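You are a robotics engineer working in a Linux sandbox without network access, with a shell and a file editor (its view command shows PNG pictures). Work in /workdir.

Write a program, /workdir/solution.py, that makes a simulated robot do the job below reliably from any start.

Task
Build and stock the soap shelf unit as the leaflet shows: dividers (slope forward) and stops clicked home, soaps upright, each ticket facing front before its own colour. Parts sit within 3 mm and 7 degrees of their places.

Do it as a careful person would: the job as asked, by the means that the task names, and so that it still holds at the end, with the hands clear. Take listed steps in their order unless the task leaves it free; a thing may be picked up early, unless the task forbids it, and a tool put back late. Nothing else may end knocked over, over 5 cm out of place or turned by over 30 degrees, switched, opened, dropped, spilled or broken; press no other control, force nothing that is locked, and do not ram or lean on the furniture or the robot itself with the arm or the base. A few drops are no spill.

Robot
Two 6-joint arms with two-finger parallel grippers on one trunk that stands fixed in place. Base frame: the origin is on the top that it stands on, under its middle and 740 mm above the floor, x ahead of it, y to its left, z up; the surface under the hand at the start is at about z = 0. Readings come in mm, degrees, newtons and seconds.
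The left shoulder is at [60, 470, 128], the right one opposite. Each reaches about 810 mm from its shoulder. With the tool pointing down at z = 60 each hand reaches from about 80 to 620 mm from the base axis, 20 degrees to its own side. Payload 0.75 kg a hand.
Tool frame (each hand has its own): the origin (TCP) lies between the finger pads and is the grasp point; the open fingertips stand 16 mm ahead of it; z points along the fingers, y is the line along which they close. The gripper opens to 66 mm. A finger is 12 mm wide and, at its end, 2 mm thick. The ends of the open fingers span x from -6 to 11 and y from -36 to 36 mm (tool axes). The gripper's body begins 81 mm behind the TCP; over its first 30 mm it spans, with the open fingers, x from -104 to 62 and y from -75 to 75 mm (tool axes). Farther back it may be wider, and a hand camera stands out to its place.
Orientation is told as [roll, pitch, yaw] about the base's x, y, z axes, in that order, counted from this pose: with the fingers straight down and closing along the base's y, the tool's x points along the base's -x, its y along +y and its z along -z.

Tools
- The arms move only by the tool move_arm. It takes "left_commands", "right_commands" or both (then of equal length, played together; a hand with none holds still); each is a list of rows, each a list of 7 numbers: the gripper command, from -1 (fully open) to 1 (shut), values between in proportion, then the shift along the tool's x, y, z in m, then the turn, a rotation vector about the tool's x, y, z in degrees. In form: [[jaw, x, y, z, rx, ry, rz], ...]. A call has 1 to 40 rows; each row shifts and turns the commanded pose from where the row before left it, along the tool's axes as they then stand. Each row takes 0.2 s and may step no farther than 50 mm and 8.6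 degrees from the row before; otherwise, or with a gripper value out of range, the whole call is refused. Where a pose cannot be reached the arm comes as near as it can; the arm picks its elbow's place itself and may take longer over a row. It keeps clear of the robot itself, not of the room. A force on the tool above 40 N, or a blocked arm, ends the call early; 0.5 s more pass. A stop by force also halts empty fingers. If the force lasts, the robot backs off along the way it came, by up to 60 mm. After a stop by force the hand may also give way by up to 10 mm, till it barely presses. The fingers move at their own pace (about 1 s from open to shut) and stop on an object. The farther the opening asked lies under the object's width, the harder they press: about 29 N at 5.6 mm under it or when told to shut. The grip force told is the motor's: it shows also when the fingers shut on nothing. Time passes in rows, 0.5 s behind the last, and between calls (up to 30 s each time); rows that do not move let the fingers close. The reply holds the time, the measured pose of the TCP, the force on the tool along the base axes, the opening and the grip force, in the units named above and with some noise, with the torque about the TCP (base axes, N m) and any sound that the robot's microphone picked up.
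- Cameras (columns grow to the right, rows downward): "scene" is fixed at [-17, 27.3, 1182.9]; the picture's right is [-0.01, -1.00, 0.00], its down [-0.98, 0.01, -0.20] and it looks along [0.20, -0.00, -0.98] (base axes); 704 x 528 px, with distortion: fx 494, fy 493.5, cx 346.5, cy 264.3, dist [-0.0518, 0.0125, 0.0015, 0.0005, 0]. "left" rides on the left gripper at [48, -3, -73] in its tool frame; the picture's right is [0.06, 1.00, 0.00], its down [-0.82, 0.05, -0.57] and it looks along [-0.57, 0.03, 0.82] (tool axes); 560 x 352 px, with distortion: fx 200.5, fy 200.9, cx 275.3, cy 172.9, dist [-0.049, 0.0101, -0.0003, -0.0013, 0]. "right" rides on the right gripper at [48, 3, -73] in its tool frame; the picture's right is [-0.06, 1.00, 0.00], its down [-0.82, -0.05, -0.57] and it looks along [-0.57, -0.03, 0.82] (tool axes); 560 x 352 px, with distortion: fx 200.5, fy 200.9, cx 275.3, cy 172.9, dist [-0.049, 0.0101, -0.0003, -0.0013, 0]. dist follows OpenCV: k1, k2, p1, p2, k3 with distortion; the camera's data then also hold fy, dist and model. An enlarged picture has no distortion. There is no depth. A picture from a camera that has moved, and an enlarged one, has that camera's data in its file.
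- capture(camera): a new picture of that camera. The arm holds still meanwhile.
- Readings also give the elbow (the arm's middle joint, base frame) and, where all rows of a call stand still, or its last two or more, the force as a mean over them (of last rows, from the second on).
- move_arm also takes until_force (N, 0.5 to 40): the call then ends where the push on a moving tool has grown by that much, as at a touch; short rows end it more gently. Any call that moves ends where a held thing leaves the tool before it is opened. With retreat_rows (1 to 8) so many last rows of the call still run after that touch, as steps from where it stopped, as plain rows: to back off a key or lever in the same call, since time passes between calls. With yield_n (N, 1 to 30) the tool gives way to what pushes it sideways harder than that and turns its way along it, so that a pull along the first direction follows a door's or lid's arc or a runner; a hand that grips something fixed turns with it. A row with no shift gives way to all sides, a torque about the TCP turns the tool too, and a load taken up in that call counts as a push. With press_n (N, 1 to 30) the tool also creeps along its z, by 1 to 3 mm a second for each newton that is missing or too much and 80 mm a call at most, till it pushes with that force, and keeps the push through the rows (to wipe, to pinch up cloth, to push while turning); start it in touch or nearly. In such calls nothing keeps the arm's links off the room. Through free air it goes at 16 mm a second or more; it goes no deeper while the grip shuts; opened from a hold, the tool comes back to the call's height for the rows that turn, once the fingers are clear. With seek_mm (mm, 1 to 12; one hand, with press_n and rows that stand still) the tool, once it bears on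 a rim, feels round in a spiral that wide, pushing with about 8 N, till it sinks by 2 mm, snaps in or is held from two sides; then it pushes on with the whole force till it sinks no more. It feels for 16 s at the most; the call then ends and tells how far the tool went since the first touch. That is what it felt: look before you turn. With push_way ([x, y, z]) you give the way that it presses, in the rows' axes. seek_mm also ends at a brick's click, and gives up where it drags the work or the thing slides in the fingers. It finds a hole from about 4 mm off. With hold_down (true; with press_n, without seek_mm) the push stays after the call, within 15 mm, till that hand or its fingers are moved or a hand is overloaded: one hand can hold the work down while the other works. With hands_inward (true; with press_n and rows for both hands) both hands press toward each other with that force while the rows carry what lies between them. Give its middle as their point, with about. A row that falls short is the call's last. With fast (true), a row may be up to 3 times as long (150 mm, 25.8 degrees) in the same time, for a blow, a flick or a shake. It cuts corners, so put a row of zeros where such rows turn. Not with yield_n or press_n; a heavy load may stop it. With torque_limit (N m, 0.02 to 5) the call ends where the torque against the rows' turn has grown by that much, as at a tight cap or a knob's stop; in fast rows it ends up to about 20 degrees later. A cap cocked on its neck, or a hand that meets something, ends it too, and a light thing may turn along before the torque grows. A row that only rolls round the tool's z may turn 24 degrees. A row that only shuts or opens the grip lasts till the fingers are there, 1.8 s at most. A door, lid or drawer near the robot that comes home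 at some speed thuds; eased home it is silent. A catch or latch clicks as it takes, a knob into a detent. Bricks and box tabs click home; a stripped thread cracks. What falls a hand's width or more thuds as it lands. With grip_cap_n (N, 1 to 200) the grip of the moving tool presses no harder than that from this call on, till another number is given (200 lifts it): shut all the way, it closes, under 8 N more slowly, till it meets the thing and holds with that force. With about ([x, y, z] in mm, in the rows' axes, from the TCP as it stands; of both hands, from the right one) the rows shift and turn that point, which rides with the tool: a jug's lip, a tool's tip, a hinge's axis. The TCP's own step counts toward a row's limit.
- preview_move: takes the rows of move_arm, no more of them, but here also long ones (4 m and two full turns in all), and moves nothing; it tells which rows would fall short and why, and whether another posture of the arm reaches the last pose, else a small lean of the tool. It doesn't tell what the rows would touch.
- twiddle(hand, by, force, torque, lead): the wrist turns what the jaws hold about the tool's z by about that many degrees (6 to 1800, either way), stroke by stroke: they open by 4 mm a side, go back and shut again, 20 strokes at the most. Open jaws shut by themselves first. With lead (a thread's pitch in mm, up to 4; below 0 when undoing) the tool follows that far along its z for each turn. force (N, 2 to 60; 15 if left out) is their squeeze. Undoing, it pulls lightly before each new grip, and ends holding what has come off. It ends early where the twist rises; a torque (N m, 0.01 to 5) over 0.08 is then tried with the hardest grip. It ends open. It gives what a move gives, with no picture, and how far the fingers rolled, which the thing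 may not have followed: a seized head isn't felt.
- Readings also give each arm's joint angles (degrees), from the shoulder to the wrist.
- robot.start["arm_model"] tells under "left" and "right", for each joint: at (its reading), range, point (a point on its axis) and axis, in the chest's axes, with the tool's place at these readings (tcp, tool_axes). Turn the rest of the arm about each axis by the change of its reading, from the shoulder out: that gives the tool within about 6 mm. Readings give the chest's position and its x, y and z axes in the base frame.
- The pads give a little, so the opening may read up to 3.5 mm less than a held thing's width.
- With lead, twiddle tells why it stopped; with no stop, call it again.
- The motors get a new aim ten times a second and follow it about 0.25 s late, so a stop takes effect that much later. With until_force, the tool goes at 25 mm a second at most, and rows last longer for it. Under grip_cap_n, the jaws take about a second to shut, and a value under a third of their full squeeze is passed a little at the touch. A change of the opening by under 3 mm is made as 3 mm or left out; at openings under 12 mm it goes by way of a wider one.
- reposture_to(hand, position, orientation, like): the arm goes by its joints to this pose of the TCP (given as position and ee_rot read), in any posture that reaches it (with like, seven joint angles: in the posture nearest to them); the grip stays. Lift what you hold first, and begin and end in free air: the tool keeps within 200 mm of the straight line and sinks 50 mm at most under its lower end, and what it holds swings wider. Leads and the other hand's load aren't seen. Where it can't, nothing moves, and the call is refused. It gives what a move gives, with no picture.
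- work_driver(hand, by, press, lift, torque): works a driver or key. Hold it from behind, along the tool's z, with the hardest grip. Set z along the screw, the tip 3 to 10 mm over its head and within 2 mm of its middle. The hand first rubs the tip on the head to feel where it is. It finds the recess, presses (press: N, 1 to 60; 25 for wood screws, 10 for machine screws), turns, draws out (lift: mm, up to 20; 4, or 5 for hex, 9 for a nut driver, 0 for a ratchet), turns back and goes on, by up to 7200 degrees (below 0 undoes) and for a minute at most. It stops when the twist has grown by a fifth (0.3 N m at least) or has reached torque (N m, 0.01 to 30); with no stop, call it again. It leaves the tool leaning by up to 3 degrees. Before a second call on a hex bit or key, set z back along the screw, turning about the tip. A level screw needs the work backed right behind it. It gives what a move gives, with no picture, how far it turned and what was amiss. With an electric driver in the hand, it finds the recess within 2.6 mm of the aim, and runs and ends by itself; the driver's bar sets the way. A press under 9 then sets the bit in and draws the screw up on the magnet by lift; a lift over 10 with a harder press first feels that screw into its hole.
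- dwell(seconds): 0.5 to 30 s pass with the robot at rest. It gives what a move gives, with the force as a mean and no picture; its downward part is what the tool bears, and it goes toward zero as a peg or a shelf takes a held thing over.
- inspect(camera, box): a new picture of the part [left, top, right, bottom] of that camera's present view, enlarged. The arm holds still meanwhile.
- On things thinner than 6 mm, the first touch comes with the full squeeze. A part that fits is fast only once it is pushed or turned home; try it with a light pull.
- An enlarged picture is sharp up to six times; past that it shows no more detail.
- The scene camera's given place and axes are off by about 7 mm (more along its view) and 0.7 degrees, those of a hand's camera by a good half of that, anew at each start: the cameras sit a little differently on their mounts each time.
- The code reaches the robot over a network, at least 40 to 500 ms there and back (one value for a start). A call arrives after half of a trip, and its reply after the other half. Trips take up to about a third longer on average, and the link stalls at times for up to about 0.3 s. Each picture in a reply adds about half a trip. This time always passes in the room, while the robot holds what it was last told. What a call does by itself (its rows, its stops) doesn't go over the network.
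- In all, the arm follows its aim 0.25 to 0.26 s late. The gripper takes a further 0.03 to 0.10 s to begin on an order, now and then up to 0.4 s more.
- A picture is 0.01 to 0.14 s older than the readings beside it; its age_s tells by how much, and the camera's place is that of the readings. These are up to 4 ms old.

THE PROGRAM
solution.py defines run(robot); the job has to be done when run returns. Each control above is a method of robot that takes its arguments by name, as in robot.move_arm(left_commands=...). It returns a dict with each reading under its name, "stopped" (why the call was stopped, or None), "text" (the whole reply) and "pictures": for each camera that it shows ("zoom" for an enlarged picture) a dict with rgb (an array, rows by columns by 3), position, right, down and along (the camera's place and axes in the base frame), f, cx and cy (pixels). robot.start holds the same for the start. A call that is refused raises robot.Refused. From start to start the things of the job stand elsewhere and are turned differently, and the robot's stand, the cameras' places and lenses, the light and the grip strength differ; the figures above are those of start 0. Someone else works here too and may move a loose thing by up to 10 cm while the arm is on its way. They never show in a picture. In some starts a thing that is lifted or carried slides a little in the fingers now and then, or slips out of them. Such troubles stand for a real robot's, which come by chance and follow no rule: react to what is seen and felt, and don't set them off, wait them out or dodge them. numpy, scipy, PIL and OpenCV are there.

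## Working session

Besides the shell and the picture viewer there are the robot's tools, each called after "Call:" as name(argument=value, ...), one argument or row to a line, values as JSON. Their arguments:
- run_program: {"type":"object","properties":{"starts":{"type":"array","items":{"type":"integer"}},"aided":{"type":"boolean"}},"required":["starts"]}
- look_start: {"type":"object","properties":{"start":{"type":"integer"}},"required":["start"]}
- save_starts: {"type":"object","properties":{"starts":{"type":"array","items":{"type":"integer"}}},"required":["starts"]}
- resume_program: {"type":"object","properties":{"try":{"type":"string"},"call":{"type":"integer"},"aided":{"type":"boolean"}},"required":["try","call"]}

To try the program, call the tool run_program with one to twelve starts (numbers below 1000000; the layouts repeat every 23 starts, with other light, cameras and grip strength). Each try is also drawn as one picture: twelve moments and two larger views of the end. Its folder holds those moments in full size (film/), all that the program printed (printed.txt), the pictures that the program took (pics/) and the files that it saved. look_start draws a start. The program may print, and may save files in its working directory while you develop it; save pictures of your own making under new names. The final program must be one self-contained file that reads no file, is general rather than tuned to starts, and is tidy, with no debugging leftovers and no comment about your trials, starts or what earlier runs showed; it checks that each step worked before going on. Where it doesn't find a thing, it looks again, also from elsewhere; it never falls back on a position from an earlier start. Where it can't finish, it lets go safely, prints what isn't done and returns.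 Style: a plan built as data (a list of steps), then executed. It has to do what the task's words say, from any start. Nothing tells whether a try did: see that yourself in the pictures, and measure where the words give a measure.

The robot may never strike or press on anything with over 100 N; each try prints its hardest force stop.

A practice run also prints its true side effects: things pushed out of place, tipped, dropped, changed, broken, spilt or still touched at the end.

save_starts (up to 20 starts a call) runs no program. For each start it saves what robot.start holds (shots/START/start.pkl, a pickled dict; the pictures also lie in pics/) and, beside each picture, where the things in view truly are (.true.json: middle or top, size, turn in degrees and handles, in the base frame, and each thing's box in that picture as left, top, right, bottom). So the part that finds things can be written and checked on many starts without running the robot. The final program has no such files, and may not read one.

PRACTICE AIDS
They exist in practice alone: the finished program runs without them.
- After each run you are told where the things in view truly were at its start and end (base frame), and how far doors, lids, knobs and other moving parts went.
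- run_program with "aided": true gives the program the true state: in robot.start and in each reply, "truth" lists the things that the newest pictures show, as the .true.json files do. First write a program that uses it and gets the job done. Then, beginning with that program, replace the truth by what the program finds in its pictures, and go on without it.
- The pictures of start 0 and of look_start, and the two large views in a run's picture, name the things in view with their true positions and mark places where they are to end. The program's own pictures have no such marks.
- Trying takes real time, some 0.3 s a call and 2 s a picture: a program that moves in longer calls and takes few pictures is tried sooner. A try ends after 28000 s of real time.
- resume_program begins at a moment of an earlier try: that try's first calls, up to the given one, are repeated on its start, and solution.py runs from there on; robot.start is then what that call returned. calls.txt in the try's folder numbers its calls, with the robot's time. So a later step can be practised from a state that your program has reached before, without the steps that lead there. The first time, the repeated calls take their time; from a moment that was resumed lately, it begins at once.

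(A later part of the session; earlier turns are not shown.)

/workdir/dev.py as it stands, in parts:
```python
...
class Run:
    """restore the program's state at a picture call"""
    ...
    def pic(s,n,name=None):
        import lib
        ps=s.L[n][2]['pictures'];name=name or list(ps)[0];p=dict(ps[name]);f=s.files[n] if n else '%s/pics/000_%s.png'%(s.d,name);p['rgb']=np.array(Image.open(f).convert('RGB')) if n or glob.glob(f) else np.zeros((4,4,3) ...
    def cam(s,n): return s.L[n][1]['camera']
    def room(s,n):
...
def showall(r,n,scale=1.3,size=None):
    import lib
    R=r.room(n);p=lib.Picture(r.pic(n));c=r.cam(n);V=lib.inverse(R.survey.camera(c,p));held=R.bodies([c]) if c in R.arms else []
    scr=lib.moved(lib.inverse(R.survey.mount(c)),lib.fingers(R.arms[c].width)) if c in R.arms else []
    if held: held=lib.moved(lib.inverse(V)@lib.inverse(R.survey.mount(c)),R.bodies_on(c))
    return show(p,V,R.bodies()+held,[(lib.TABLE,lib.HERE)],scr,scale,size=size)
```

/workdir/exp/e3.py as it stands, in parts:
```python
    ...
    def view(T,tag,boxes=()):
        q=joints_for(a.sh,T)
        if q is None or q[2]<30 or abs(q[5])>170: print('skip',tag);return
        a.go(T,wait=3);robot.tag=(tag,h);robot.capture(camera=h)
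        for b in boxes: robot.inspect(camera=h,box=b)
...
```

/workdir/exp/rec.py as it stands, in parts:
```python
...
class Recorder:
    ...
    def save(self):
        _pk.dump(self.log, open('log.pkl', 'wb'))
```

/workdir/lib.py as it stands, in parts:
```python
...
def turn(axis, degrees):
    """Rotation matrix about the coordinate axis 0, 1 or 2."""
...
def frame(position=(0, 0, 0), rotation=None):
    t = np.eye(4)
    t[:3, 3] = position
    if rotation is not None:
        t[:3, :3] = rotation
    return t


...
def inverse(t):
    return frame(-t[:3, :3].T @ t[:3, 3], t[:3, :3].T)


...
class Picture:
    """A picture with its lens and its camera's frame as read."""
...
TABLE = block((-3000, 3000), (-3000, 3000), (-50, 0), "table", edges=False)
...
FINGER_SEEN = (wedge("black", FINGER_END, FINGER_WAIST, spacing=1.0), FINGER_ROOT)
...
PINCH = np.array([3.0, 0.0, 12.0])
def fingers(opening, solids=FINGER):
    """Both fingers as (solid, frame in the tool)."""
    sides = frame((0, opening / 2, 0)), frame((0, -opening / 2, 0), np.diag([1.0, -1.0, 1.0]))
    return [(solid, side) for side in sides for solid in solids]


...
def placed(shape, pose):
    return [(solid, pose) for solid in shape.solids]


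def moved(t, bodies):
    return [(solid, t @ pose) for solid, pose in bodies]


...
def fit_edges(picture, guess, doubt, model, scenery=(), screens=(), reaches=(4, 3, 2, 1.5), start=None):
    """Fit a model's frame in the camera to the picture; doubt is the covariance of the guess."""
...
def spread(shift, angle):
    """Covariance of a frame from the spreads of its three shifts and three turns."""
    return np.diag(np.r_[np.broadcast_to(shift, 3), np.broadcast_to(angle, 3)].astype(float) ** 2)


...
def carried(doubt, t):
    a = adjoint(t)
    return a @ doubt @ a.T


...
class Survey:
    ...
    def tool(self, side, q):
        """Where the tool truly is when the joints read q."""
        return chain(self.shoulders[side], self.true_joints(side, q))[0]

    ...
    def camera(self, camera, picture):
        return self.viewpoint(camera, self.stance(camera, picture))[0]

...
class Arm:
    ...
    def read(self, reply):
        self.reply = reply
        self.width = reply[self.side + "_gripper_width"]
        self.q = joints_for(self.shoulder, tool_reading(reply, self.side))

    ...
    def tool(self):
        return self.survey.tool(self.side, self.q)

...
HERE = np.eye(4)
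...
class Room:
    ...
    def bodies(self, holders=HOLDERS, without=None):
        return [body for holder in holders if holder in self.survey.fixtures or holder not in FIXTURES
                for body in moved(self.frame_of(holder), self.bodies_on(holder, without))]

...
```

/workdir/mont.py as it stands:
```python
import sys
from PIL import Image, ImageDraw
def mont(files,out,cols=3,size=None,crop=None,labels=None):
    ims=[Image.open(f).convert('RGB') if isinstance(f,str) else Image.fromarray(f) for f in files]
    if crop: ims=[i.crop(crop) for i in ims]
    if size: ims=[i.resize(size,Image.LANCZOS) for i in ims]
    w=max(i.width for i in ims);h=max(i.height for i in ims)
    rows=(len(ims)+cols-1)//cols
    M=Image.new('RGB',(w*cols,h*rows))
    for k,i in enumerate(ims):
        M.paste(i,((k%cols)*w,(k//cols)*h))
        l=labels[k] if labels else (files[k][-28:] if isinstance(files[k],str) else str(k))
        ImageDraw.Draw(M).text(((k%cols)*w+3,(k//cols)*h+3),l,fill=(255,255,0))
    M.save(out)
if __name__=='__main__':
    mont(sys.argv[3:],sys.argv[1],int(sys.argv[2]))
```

View /tmp/v2.png

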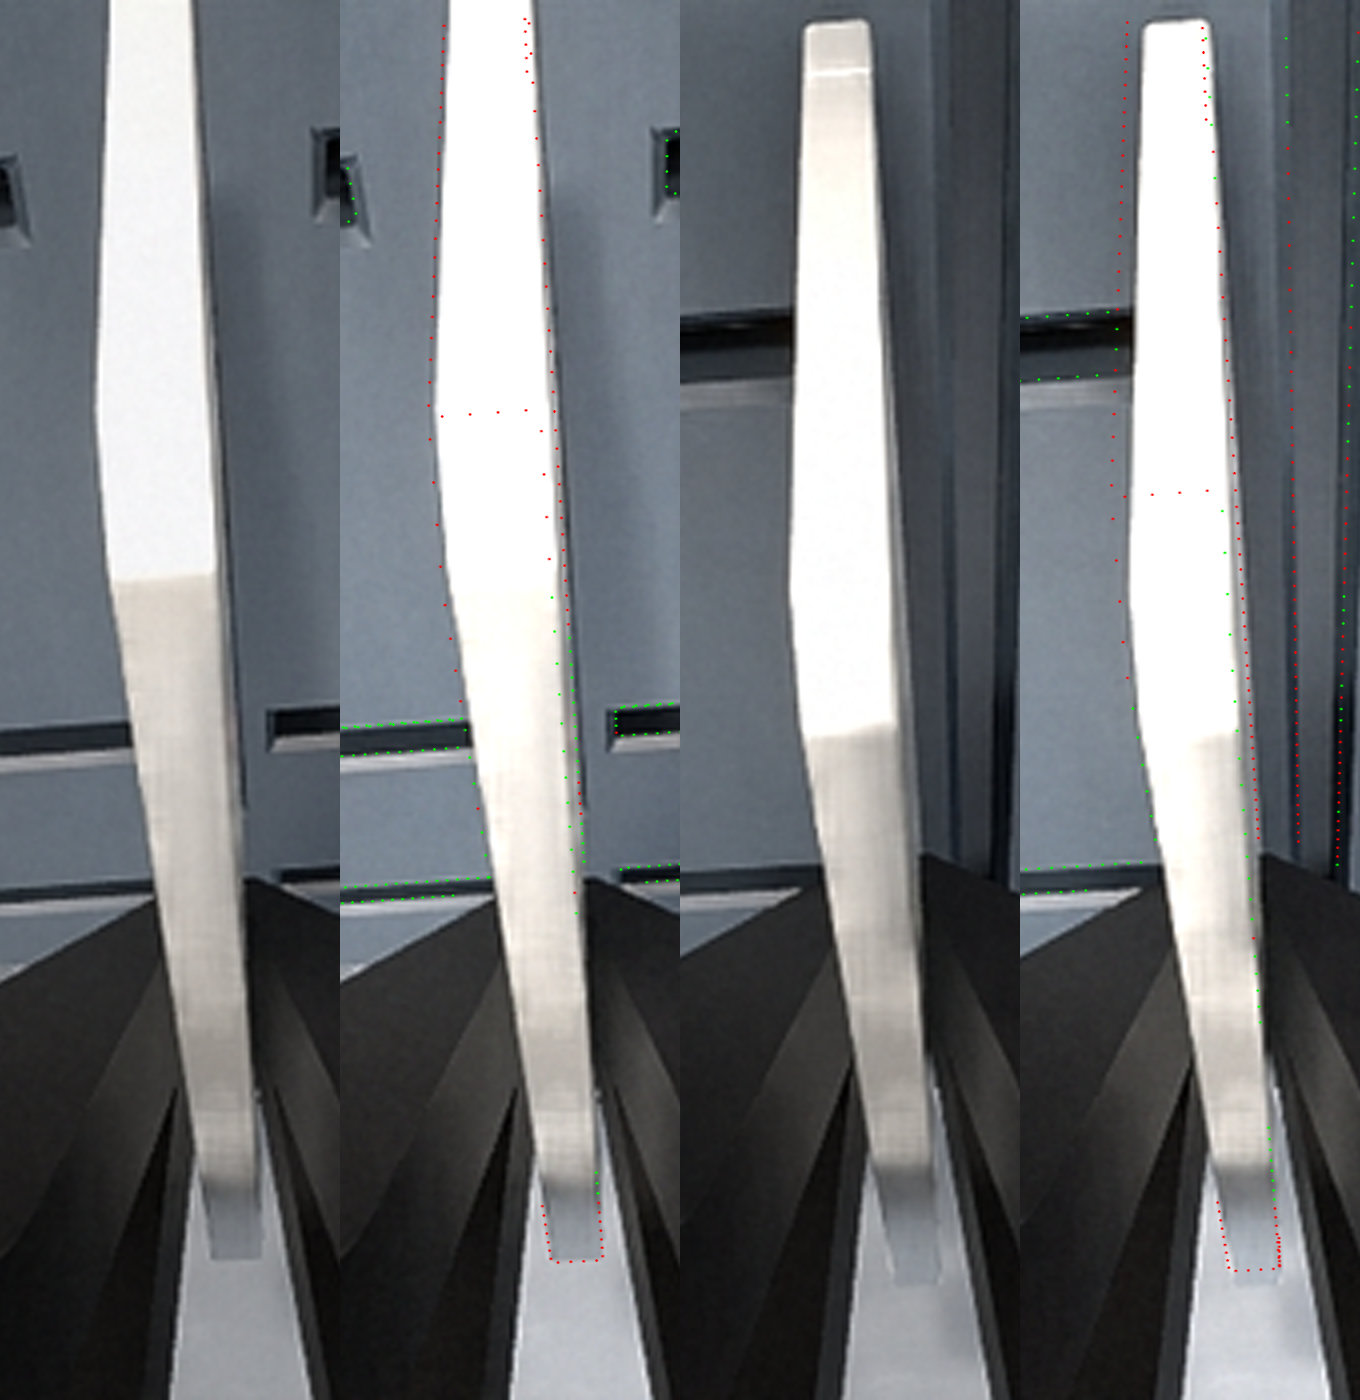

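```bash
cd /workdir && cat > /tmp/a1.py <<'EOF'
import sys,re; sys.path.insert(0,'/workdir')
from dev import *; from lib import *
def cases(pat):
    for d in sorted(glob.glob('/workdir/runs/'+pat)):
        lines=open(d+'/log.txt').read().split('\n');r=None
        for i,l in enumerate(lines):
            if 'regripped' in l:
                h=next(x for x in lines[i::-1] if ' hold ' in x);n=int(h.split()[0])
                seat=next((x for x in lines[i:] if ' seat ' in x),'')
                r=r or Run(d.split('/')[-1]);yield r,n,h,seat
def scan(R,side,pic,held,ss):
    arm,mount=R.arms[side],R.survey.mount(side);part,view=arm.load,R.survey.camera(side,pic)
    out=[]
    for s in ss:
        h=held@frame((0,s,0));up=arm.tool[2,:3]
        pinch=inverse(h)@frame(PINCH,turn(1,math.degrees(math.atan2(up[0],up[2]))))
        scenery=moved(inverse(view@inverse(mount)@h),[(TABLE,HERE)]+R.bodies())
        screens=moved(inverse(mount),fingers(arm.width,FINGER_SEEN[:1]))
        f=fit_edges(pic,inverse(mount)@h,carried(spread((0.3,0.7,0.3),(0.3,0.1,0.6)),pinch),placed(part.shape,HERE),scenery,screens)
        out.append((f.share,f.proof))
    return np.array(out)
if __name__=='__main__':
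    ss=np.arange(-16,17,2)
    print(' '*34,' '.join('%3d'%s for s in ss))
    for k,(r,n,h,seat) in enumerate(cases(sys.argv[1])):
        if k%int(sys.argv[2]): continue
        R=r.room(n);c=r.cam(n);part=R.arms[c].load
        o=scan(R,c,Picture(r.pic(n)),part.pose,ss)
        print('%-7s %4d %-10s t%3.0f %-5s'%(r.d[-7:],n,part.shape.kind,math.degrees(math.asin(-R.arms[c].grip.tool[2,0])),seat.split()[3] if seat else ''),' '.join('%3d'%(100*v) for v in o[:,0]),flush=True)
EOF
python3 /tmp/a1.py '024_start46' 4; python3 /tmp/a1.py '022_*' 2
```

```text
                                   -16 -14 -12 -10  -8  -6  -4  -2   0   2   4   6   8  10  12  14  16
start46   84 divider    t 16 True   88  63  61  60  57  61  72  60  54  39  37  35  30  30  27  26  26
start46  205 divider    t 24 False  78  75  71  70  65  64  58  56  56  49  50  51  49  40  47  40  37
start46  302 divider    t 24 False  84  81  78  68  73  70  60  57  56  62  59  60  57  61  68  67  58
start46  409 divider    t 24 False  73  67  67  61  56  51  45  43  51  41  48  43  40  39  42  50  40
start46  506 divider    t 24 False  83  78  78  75  73  72  69  55  65  52  51  49  58  56  56  56  49
start46  619 divider    t 24 True   34  30  37  32  53  50  48  46  43  41  41  41  40  43  44  51  55
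start46  753 divider    t 24 False  23  22  37  39  41  42  40  37  33  27  29  30  31  32  33  36  35
start46  853 divider    t 24 False  20  21  21  24  24  25  24  25  26  27  27  29  28  29  29  30  31
start46  964 divider    t 24 False  21  23  24  24  25  22  24  25  25  27  28  29  29  28  29  32  31
start46 1058 divider    t 24 False  28  29  29  32  31  34  31  32  33  33  34  39  40  40  39  43  43
start46 1170 divider    t 24 False  14  39  42  43  18  18  28  41  18  41  39  34  25  27  26  25  27
start46 1262 divider    t 24 False  21  23  19  22  18  17  16  20  23  29  25  25  25  24  23  24  23
start46 1362 divider    t 24 False  20  26  24  21  15  23  25  21  33  34  33  37  39  41  41  37  42
start46 1455 divider    t 24 False  19  19  24  17  23  18  37  35  34  24  38  39  33  40  40  36  37
start46 1549 divider    t 24 False  22  22  23  20  21  20  23  21  24  29  31  30  31  35  37  36  38
start46 1652 divider    t 24 False  17  24  26  23  25  26  23  23  36  41  20  25  28  48  44  26  27
start46 1813 divider    t 16 False  44  52  55  58  47  59  51  48  52  45  46  43  43  50  44  45  47
start46 1921 divider    t 16 False  42  35  41  38  42  47  45  42  40  37  38  32  32  44  44  46  42
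                                   -16 -14 -12 -10  -8  -6  -4  -2   0   2   4   6   8  10  12  14  16
start23   89 divider    t 16 True   36  37  37  36  35  35  35  34  37  31  31  28  26  26  25  23  24
start23  250 front stop t -0 True   30  29  28  32  34  42  51  55  66  61  64  68  66  69  72  76  77
start23  427 ticket     t -0 True   57  59  60  62  64  68  69  87  89  89  60  52  53  49  48  42  44
start27  232 front stop t -0 True   69  71  69  75  78  74  76  70  65  58  54  48  46  45  46  50  51
start28  189 front stop t 10 True   50  52  56  64  70  72  72  77  81  83  80  82  82  81  68  70  70
start29  202 front stop t -0 True   38  41  42  42  42  45  55  70  80  64  65  66  69  70  62  63  60
start31  131 divider    t -0 True   45  49  50  58  62  70  70  75  77  75  76  80  79  78  80  80  83
start31  284 front stop t  5 True   41  41  37  40  44  48  59  60  71  66  65  62  66  62  58  60  55
start31  434 ticket     t-10 True   69  70  68  71  76  86  85  99  88  85  80  76  76  76  73  67  61
start32  192 divider    t -0 True   72  75  76  78  80  81  83  88  89  84  82  78  79  80  77  78  78
start32  288 front stop t  5 True   57  64  64  68  71  71  72  76  85  86  83  85  85  83  72  73  67
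start33  269 front stop t -0 True   78  75  74  80  78  76  74  74  84  86  71  53  53  49  46  51  52
start33  534 ticket     t -0 True   68  67  69  70  74  71  74  91  97  95  89  86  84  83  80  79  76
start34  120 divider    t -0 True   53  55  56  59  65  69  73  76  80  76  77  76  79  78  76  79  77
start34  265 front stop t -0 True   68  63  59  65  69  71  70  65  72  63  48  50  50  51  47  53  49
start35  397 ticket     t-10 True   71  74  73  71  75  79  81 100 100  84  81  77  77  79  79  83  83
start36  243 front stop t -0 True   42  40  38  38  38  40  53  69  69  69  68  64  68  61  59  57  46
start36  494 ticket     t  5 True   67  78  70  60  64  63  70  86  89  86  63  60  60  60  59  58  57
start38  275 front stop t  5 True   45  43  37  48  51  57  67  69  66  63  63  62  70  71  72  75  73
```

```bash
cd /workdir; grep -h REVIEW runs/024_*/log.txt | cut -c1-170; sed -n '/STEP back green soap/,/STEP END back green/p' runs/024_start51/log.txt | cut -c1-150; sed -n '/REVIEW/,$p' runs/024_start51/log.txt | cut -c1-150;  grep -B14 REVIEW runs/024_start51/log.txt | cut -c1-150; grep -B4 -A3 TROUBLE runs/024_start39/log.txt runs/024_start52/log.txt | cut -c10-200
```

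```text
 702  1166 REVIEW [('fo', 0.0, 1.7), ('fg', 0.1, 0.1), ('fp', -0.2, 1.1), ('bo', -0.4, -1.6), ('bg', 0.3, 0.8), ('bp', -0.5, 0.4)]
 701  1214 REVIEW [('fo', -0.1, -0.1), ('fg', -0.0, 0.9), ('fp', -0.3, 0.2), ('bo', -0.5, -1.6), ('bg', -1.1, -1.2), ('bp', -1.0, -0.1)]
 665  1043 REVIEW [('fo', -0.1, 0.1), ('fg', 0.7, -0.5), ('fp', -0.1, 0.5), ('bo', 0.8, -0.9), ('bg', -0.1, -1.0), ('bp', -0.9, -0.4)]
 575   784 REVIEW [('fo', -0.0, 0.5), ('fg', 0.1, -0.5), ('fp', -0.1, -0.5), ('bo', 0.6, -1.3), ('bg', 0.3, 0.7), ('bp', 0.7, -0.4)]
 714  1087 REVIEW [('fo', 0.4, 0.6), ('fg', 1.2, 1.0), ('fp', -0.2, 0.3), ('bo', -0.5, -1.8), ('bg', -0.7, 0.4), ('bp', -0.7, -0.1)]
 702  1080 REVIEW [('fo', -0.0, -0.0), ('fg', -0.0, -0.2), ('fp', -0.1, -0.3), ('bo', -0.6, -1.9), ('bg', -0.1, 0.2), ('bp', -0.6, -0.4)]
 669   980 REVIEW [('fo', -0.2, -0.2), ('fg', 0.3, 0.5), ('fp', 0.0, -0.6), ('bo', -0.5, 0.0), ('bg', 0.3, 0.2), ('bp', -0.1, -0.2)]
 670  1060 REVIEW [('fo', 0.3, -0.5), ('fg', 0.1, -0.8), ('fp', 0.3, 0.4), ('bo', 0.4, -1.1), ('bg', -0.2, 0.4), ('bp', -0.4, -0.3)]
 656  1079 REVIEW [('fo', 0.1, -0.2), ('fg', -0.3, -1.0), ('fp', -0.0, -0.6), ('bo', -0.1, 1.5), ('bg', 0.7, -0.8), ('bp', 0.4, 0.1)]
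 717   991 REVIEW [('fo', -0.2, 0.5), ('fg', 1.0, 0.6), ('fp', 1.4, 0.1), ('bo', -1.3, 0.1), ('bg', -0.2, 1.3), ('bp', 0.1, -0.1)]
 715  1142 REVIEW [('fo', 0.1, 0.1), ('fg', 1.3, 0.7), ('fp', -0.1, -0.4), ('bo', 0.1, -0.4), ('bg', -0.1, 0.7), ('bp', -0.0, -0.6)]
 543   854 STEP back green soap
 545   859 soaps [('g', 434, -112, 170), ('p', 120, -13, 23)]
 545   859 HOP right table [ 434.4 -111.5] -> table [135.  90.] 54/17/5 yaw 180 7.67
 546   868   travel [ 0.5  0.3 -1.4 -0.1  0.2  0. ]
 547   868   part soap [ 3.   5.1  0.1  0.  -0.2 -0.7] 311 0.94 0.88 
 548   870   go [-0.1  0.7 -0.5 -0.3  0.  -0.1]
 549   870   part soap [-0.2  0.2  0.   0.1 -0.2 -0.2] 323 0.94 0.88 
 549   870   settle 0 [-0.1  0.9 -0.6 -0.2  0.2  0. ] -> [-0.1  0.9 -0.6 -0.2  0.2  0. ]
 550   872   go [-1.5  0.5 -1.5 -0.1  0.3  0.1]
 551   872   part soap [-0.1 -0.4 -0.5  0.1 -0.2  0.5] 266 0.83 0.71 
 552   874   settle 1 [-1.3  0.7 -1.5 -0.1  0.4  0.5] -> [-0.7 -0.1  0.2 -0.1  0.2  0.1]
 555   878   jaw 0 53.80 9.00 [-0.6  0.6 -0.9  0.  -0.2  0. ]
 556   880   go [-0.3  0.1  2.8  0.2 -0.2  0. ]
 556   880   held [ 1.5  0.  -1.7  0.  -0.2  0. ]
 557   887   travel [ 1.3 -2.7  1.8  0.   0.  -0.1]
 559   887   hold 53.8 soap [ 0.3  0.3 -3.5  0.2  0.  -0.6] 275 0.82 SLID 
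 560   890   go [-0.5 -0.7  1.   0.1  0.   0. ]
 562   890   hold 53.8 soap [0.  0.  0.1 0.  0.1 0.8] 280 0.88  
 563   892   settle 1 [-1.7 -1.2  1.  -0.3  0.1 -0.7] -> [ 0.5  0.8 -0.9  0.1 -0.2  0. ]
 564   894   go [-0.9 -1.8  0.1 -0.2  0.1  0.1]
 566   895   settle 1 [-1.8 -2.   0.2 -0.3  0.1  0.1] -> [-0.3 -0.7  0.   0.  -0.2  0.1]
 567   896   seat True (0, 0) 0.81
 568   897   jaw 59 58.70 0.00 [-0.3  0.2 -0.2 -0.1 -0.1  0. ]
 569   900   go [-0.4 -1.5 -0.4 -0.1  0.   0. ]
 570   900   part soap [-0.9  1.9  0.3  0.  -0.1  0.2] 300 0.94 0.92 
 570   900   put [   1.    -1.9    0.     0.     0.  -179.8]
 572   907 soaps [('g', 137, 91, -90), ('p', 120, -13, 23)]
 572   907 HOP left table [136.9  91. ] -> base [16.7 64. ] 54/17/-0 yaw 0 0.30
 573   914   travel [-1.   0.5  0.2  0.1  0.   0.1]
 574   914   part soap [ 0.3 -0.4  0.   0.   0.1 -0.3] 223 0.88 0.88 
 575   916   go [ 0.6  0.7  0.7 -0.1  0.  -0.2]
 576   916   part soap [-0.1 -0.1 -0.2  0.   0.1  0. ] 234 0.87 0.86 
 576   916   settle 0 [ 0.3  0.5  0.8 -0.1  0.  -0.2] -> [ 0.3  0.5  0.8 -0.1  0.  -0.2]
 577   918   go [ 0.9 -0.3 -0.2  0.1 -0.1  0.4]
 578   918   part soap [-0.1  0.  -0.4  0.   0.1  0.2] 312 0.97 0.94 
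 578   918   settle 0 [ 0.6 -0.4 -0.1  0.1 -0.1  0.5] -> [ 0.6 -0.4 -0.1  0.1 -0.1  0.5]
 581   923   jaw 0 53.80 8.90 [ 0.  -0.2 -0.2 -0.2  0.1  0. ]
 582   925   go [ 0.3 -1.2  3.6 -0.4 -0.1  0. ]
 582   925   held [ 0.7  0.  -0.1  0.   0.   0. ]
 583   931   travel [-1.1 -0.1 -0.7  0.3  0.1 -0.2]
 584   931   fit left base [ 0.1 -0.2  0.1 -0.1  0.3  0. ] 758 0.65
 585   931   hold 53.8 soap [ 0.3 -0.1  0.1  0.2  0.1  0.1] 253 0.73  
 586   934   go [-0.3 -1.2  5.4 -0.5 -0.6 -0.2]
 587   934   fit left base [-0.1  0.   0.1 -0.1  0.2  0.2] 1006 0.61
 589   937   settle 2 [-0.2 -1.3  5.5 -0.5 -0.7 -0.1] -> [-0.7  0.7  2.9  0.5 -0.3 -0.1]
 590   939   go [-0.9  0.   0.6  0.3  0.1 -0.1]
 591   939   fit left base [ 0.1 -0.2  0.3 -0.1  0.   0.1] 899 0.63
 592   941   go [-0.7 -0.2  0.4  0.1  0.1  0.1]
 593   941   fit left base [ 0.4 -0.1  0.  -0.1 -0.1  0.3] 758 0.58
 594   944   go [-0.1 -0.7  0.4  0.   0.1 -0.2]
 595   944   fit left base [ 0.5  0.   0.2 -0.1 -0.4  0.1] 570 0.56
 595   944   settle 0 [ 0.4 -0.5  1.1  0.  -0.2 -0.4] -> [ 0.4 -0.5  1.1  0.  -0.2 -0.4]
 596   945   seat True (0, 0) -0.32
 597   947   jaw 59 58.70 0.00 [0.6 0.5 0.7 0.  0.  0. ]
 598   949   go [ 0.3 -0.1  3.  -0.2 -0.1 -0.1]
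 599   949   fit left base [ 0.1 -0.4 -0.3 -0.2  0.   0. ] 1002 0.63
 599   949   part soap [-0.2  0.4  0.6  0.   0.   0.2] 103 0.91 0.85 
 599   949   put [-0.2  0.4  0.   0.   0.   0.2]
 599   949 STEP END back green soap
 670  1060 REVIEW [('fo', 0.3, -0.5), ('fg', 0.1, -0.8), ('fp', 0.3, 0.4), ('bo', 0.4, -1.1), ('bg', -0.2, 0.4), ('bp', -0.4, -0.3)]
 671  1067 END real 1198 cpu 80
 666  1056   jaw 57 56.70 0.00 [-0.1  0.1 -0.3  0.  -0.1  0. ]
 667  1058   go [-0.5 -1.3 -0.6 -0.4  0.1  0. ]
 668  1058   fit right base [-0.2  0.   0.1  0.   0.   0. ] 1125 0.53
 668  1058   part soap [-0.4  0.   0.2  0.   0.  -0.1] 98 0.84 0.69 
 668  1058   put [-0.4  0.   0.   0.   0.  -0.1]
 668  1058 STEP END back pink soap
 669  1060   travel [-0.7 -0.2 -1.2 -0.2  0.1  0.2]
 670  1060   fit right base [ 0.2 -0.1  0.  -0.1 -0.1  0. ] 1337 0.59
 670  1060   part soap [ 0.2  2.7  0.2  0.   0.  -0.4] 26 0.55 0.65 
 670  1060   part soap [ 0.6 -0.4  0.2 -0.1 -0.1  0.2] 122 0.89 0.78 
 670  1060   part soap [ 0.  -0.3  0.1  0.   0.   0. ] 105 0.97 0.97 
 670  1060   part soap [ 0.  -0.3  0.   0.1 -0.1 -0.6] 174 0.76 0.63 
 670  1060   part soap [ 0.2 -0.2 -0.1  0.   0.   0.1] 42 0.74 0.72 
 670  1060   part soap [-0.1  0.2 -0.1  0.  -0.1  0. ] 117 0.96 0.92 
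 670  1060 REVIEW [('fo', 0.3, -0.5), ('fg', 0.1, -0.8), ('fp', 0.3, 0.4), ('bo', 0.4, -1.1), ('bg', -0.2, 0.4), ('bp', -0.4, -0.3)]
start39/log.txt- 657  1145   jaw 0 53.60 9.70 [0.1 0.1 0.  0.  0.  0. ]
start39/log.txt- 658  1147   go [ 0.9  1.3  4.   0.2 -0.1  0. ]
start39/log.txt- 658  1147   held [-0.8  0.   2.5  0.   0.2  0. ]
start39/log.txt- 659  1148   !! stopped in row 1 (right hand): the held thing left the tool; the commanded pose is now the measured one None []
start39/log.txt: 659  1148 TROUBLE travel the right arm was stopped: stopped in row 1 (right hand): the held thing left the tool; the commanded pose is now the measured one
start39/log.txt- 659  1148 RECOVER
start39/log.txt- 662  1153   jaw 0 0.70 0.00 [ 0.1  0.  -0.1  0.   0.1  0. ]
start39/log.txt- 662  1153 LOSE Spink right [416.  -35.8  19.6]

start52/log.txt- 621  1026   part soap [ 1.3 -0.3  2.4  0.  -0.2 -3.8] 225 0.98 0.97 
start52/log.txt- 621  1026   part soap [ 1.3  6.9 18.   3.8  0.   0. ] 201 0.34 0.24 
start52/log.txt- 621  1026   part soap [ 5.6  3.9  4.9  0.  -4.   0. ] 95 0.36 0.29 
start52/log.txt- 621  1026 soaps [('p', 467, -252, 86)]
start52/log.txt: 621  1026 TROUBLE take a soap is not where it was
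start52/log.txt- 621  1026 RECOVER
start52/log.txt- 624  1032   fit scene base [ 0.2 -0.8 -0.2  0.   0.1 -0.1] 2043 0.65
start52/log.txt- 626  1032   fit scene rack [ 0.   0.2  0.2  0.  -0.1  0. ] 569 1.00
```

```bash
cd /workdir && sed -n '/STEP back pink soap/,/STEP END back pink/p' runs/024_start51/log.txt | cut -c1-150 | tail -42; python3 - <<'EOF'
import sys; sys.path.insert(0,'/workdir')
from dev import *; from lib import *
r=Run('024_start51');ims=[]
for n in (668,670): ims.append(showall(r,n,scale=1.7))
Image.fromarray(np.hstack(ims)).save('/tmp/v2.png')
EOF
grep -h -B7 REVIEW runs/02[24]_*/log.txt | grep "part soap" | sed 's/.*\] \([0-9]*\) \([0-9.]*\) \([0-9.]*\).*/\2 \1/' | sort -n | head -24 | tr '\n' ';'
```

```text
 630   999   seat True (0, 0) 3.19
 631  1000   jaw 57 56.70 0.10 [-0.1  0.1 -0.3 -0.1  0.   0. ]
 632  1002   go [-0.8 -1.1 -0.2 -0.4  0.2  0. ]
 633  1002   fit right base [-0.3  0.2 -0.1 -0.1  0.1  0. ] 1622 0.67
 633  1002   part soap [0.3 2.  0.8 0.  0.  0.1] 106 0.90 0.86 
 633  1002   put [0.3 2.  0.  0.  0.  0.1]
 635  1008 soaps []
 635  1008 HOP right base [17.  2.] -> base [16.7  0. ] 54/6/-0 yaw 0 23.89
 636  1017   travel [-1.1 -1.5 -2.8 -0.2  0.   0.1]
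 637  1017   fit right base [ 0.1 -0.5 -0.1 -0.1  0.1 -0.1] 1209 0.55
 637  1017   part soap [-0.2  0.2  0.9  0.   0.   0. ] 112 0.92 0.87 
 638  1020   go [-0.8 -1.5 -2.6 -0.5  0.3  0.1]
 639  1020   fit right base [ 0.1  0.2  0.1 -0.1  0.1  0. ] 1114 0.58
 639  1020   part soap [0.1 0.  0.6 0.  0.  0. ] 111 0.93 0.92 
 639  1020   settle 0 [-0.4 -1.3 -2.6 -0.4  0.2  0.1] -> [-0.4 -1.3 -2.6 -0.4  0.2  0.1]
 640  1022   go [-1.2 -1.6 -5.6 -0.5  0.2 -0.3]
 641  1022   fit right base [-0.1  0.1 -0.1 -0.1  0.2  0. ] 995 0.57
 641  1022   part soap [0.  0.1 0.4 0.  0.  0.1] 102 0.96 0.92 
 646  1029   settle 5 [-1.2 -2.  -5.6 -0.5  0.3 -0.1] -> [-0.9 -1.  -2.2 -0.3  0.1  0. ]
 649  1033   jaw 0 53.80 9.40 [-0.7 -0.4 -1.5  0.   0.   0. ]
 650  1034   go [0.1 0.4 0.8 0.1 0.  0.1]
 650  1034   held [-1.5  0.  -4.1  0.   0.1  0. ]
 651  1038   travel [-0.3  0.6  4.3  0.4 -0.2  0.1]
 652  1038   fit right base [ 0.1 -0.5  0.  -0.1  0.1  0. ] 836 0.61
 653  1038   hold 53.8 soap [ 0.2 -0.2 -0.5 -0.2  0.2  0.3] 239 0.72  
 654  1041   go [-0.2  0.3  3.6  0.1 -0.1  0. ]
 655  1041   fit right base [ 0.  -0.1 -0.1 -0.1  0.1  0. ] 1020 0.47
 657  1044   settle 2 [0.1 0.5 3.4 0.2 0.  0. ] -> [ 0.  -0.2  1.7 -0.1  0.1  0. ]
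 658  1046   go [-0.2 -0.6  1.4  0.   0.1  0. ]
 659  1046   fit right base [ 0.1  0.3  0.  -0.1  0.1  0. ] 952 0.49
 660  1049   go [ 0.4 -0.5  0.1  0.   0.   0.1]
 661  1049   fit right base [ 0.1 -0.1  0.   0.   0.1  0. ] 849 0.46
 662  1052   go [ 0.1 -1.3  0.8  0.   0.1  0.2]
 663  1052   fit right base [ 0.   0.5 -0.1 -0.1  0.   0. ] 884 0.54
 664  1053   settle 1 [ 0.2 -1.   1.   0.   0.   0.2] -> [ 0.6  0.6 -0.2  0.1 -0.1  0. ]
 665  1054   seat True (0, 0) 1.48
 666  1056   jaw 57 56.70 0.00 [-0.1  0.1 -0.3  0.  -0.1  0. ]
 667  1058   go [-0.5 -1.3 -0.6 -0.4  0.1  0. ]
 668  1058   fit right base [-0.2  0.   0.1  0.   0.   0. ] 1125 0.53
 668  1058   part soap [-0.4  0.   0.2  0.   0.  -0.1] 98 0.84 0.69 
 668  1058   put [-0.4  0.   0.   0.   0.  -0.1]
 668  1058 STEP END back pink soap
0.19 45;0.23 16;0.28 15;0.28 24;0.30 17;0.34 23;0.35 34;0.37 25;0.37 94;0.45 25;0.46 24;0.46 28;0.46 70;0.47 89;0.48 90;0.51 24;0.52 72;0.54 27;0.55 26;0.55 89;0.57 23;0.57 25;0.59 100;0.59 134;
```

View /tmp/v2.png

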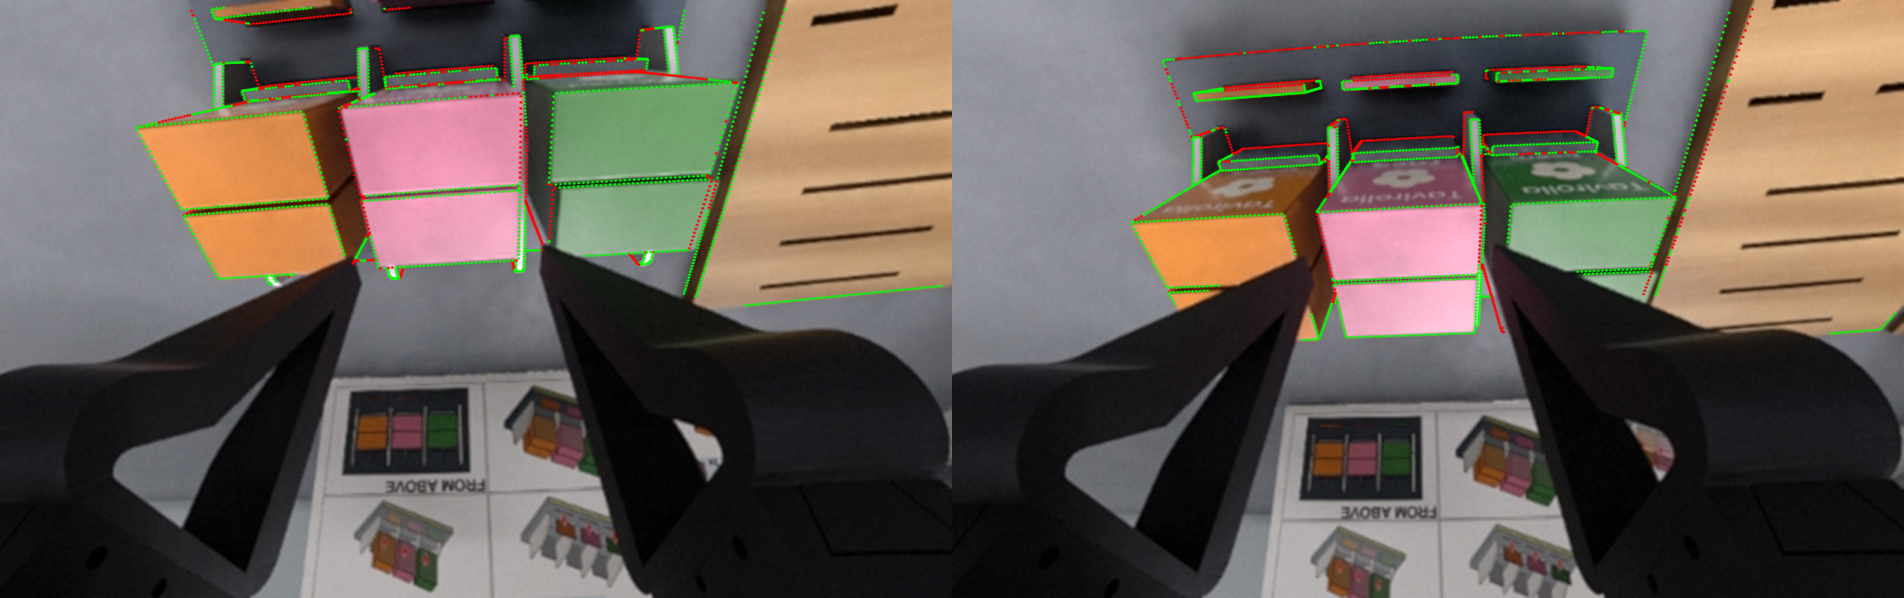

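```bash
cd /workdir; python3 - <<'EOF'
import glob,re,numpy as np
np.set_printoptions(precision=2,suppress=True,linewidth=160)
V={};first=[0,0]
for f in glob.glob('/workdir/runs/02[24]_*/log.txt'):
    if 'start46' in f: continue
    fresh=False;seat=False
    for l in open(f):
        if '  held' in l: fresh=True;seat=True
        m=re.search(r'hold [\d.]+ (divider|front stop|back stop|ticket) \[(.*?)\] (\d+) ([\d.]+) (SLID)?',l)
        if m and fresh:
            fresh=False;plate=True
            if float(m.group(4))>.5: V.setdefault(m.group(1),[]).append(np.array(m.group(2).split(),float))
        if 'seat ' in l and seat: seat=False;first[l.split()[3]=='True']+=1
for k,v in V.items():
    v=np.array(v);print(k,len(v),'mean',v.mean(0),'sd',v.std(0),'p95',np.percentile(abs(v),95,axis=0))
print('first seat false/true',first)
EOF
```

```text
divider 131 mean [-0.08 -0.13  0.51 -0.08 -0.02  0.03] sd [0.25 0.46 0.8  0.45 0.13 0.16] p95 [0.4  0.9  1.65 0.75 0.3  0.3 ]
front stop 67 mean [ 0.05 -0.14 -0.08 -0.14  0.06  0.02] sd [0.18 0.45 0.75 0.27 0.13 0.39] p95 [0.37 0.77 1.54 0.5  0.3  0.8 ]
back stop 69 mean [-0.17 -0.01 -0.07  0.01  0.14  0.03] sd [0.32 0.41 0.83 0.22 0.21 0.31] p95 [0.66 0.76 0.82 0.5  0.4  0.6 ]
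ticket 86 mean [ 0.14  0.05 -0.17 -0.01 -0.05  0.01] sd [0.23 0.54 0.91 0.42 0.24 0.19] p95 [0.57 1.18 2.18 0.5  0.4  0.3 ]
first seat false/true [12, 519]
```

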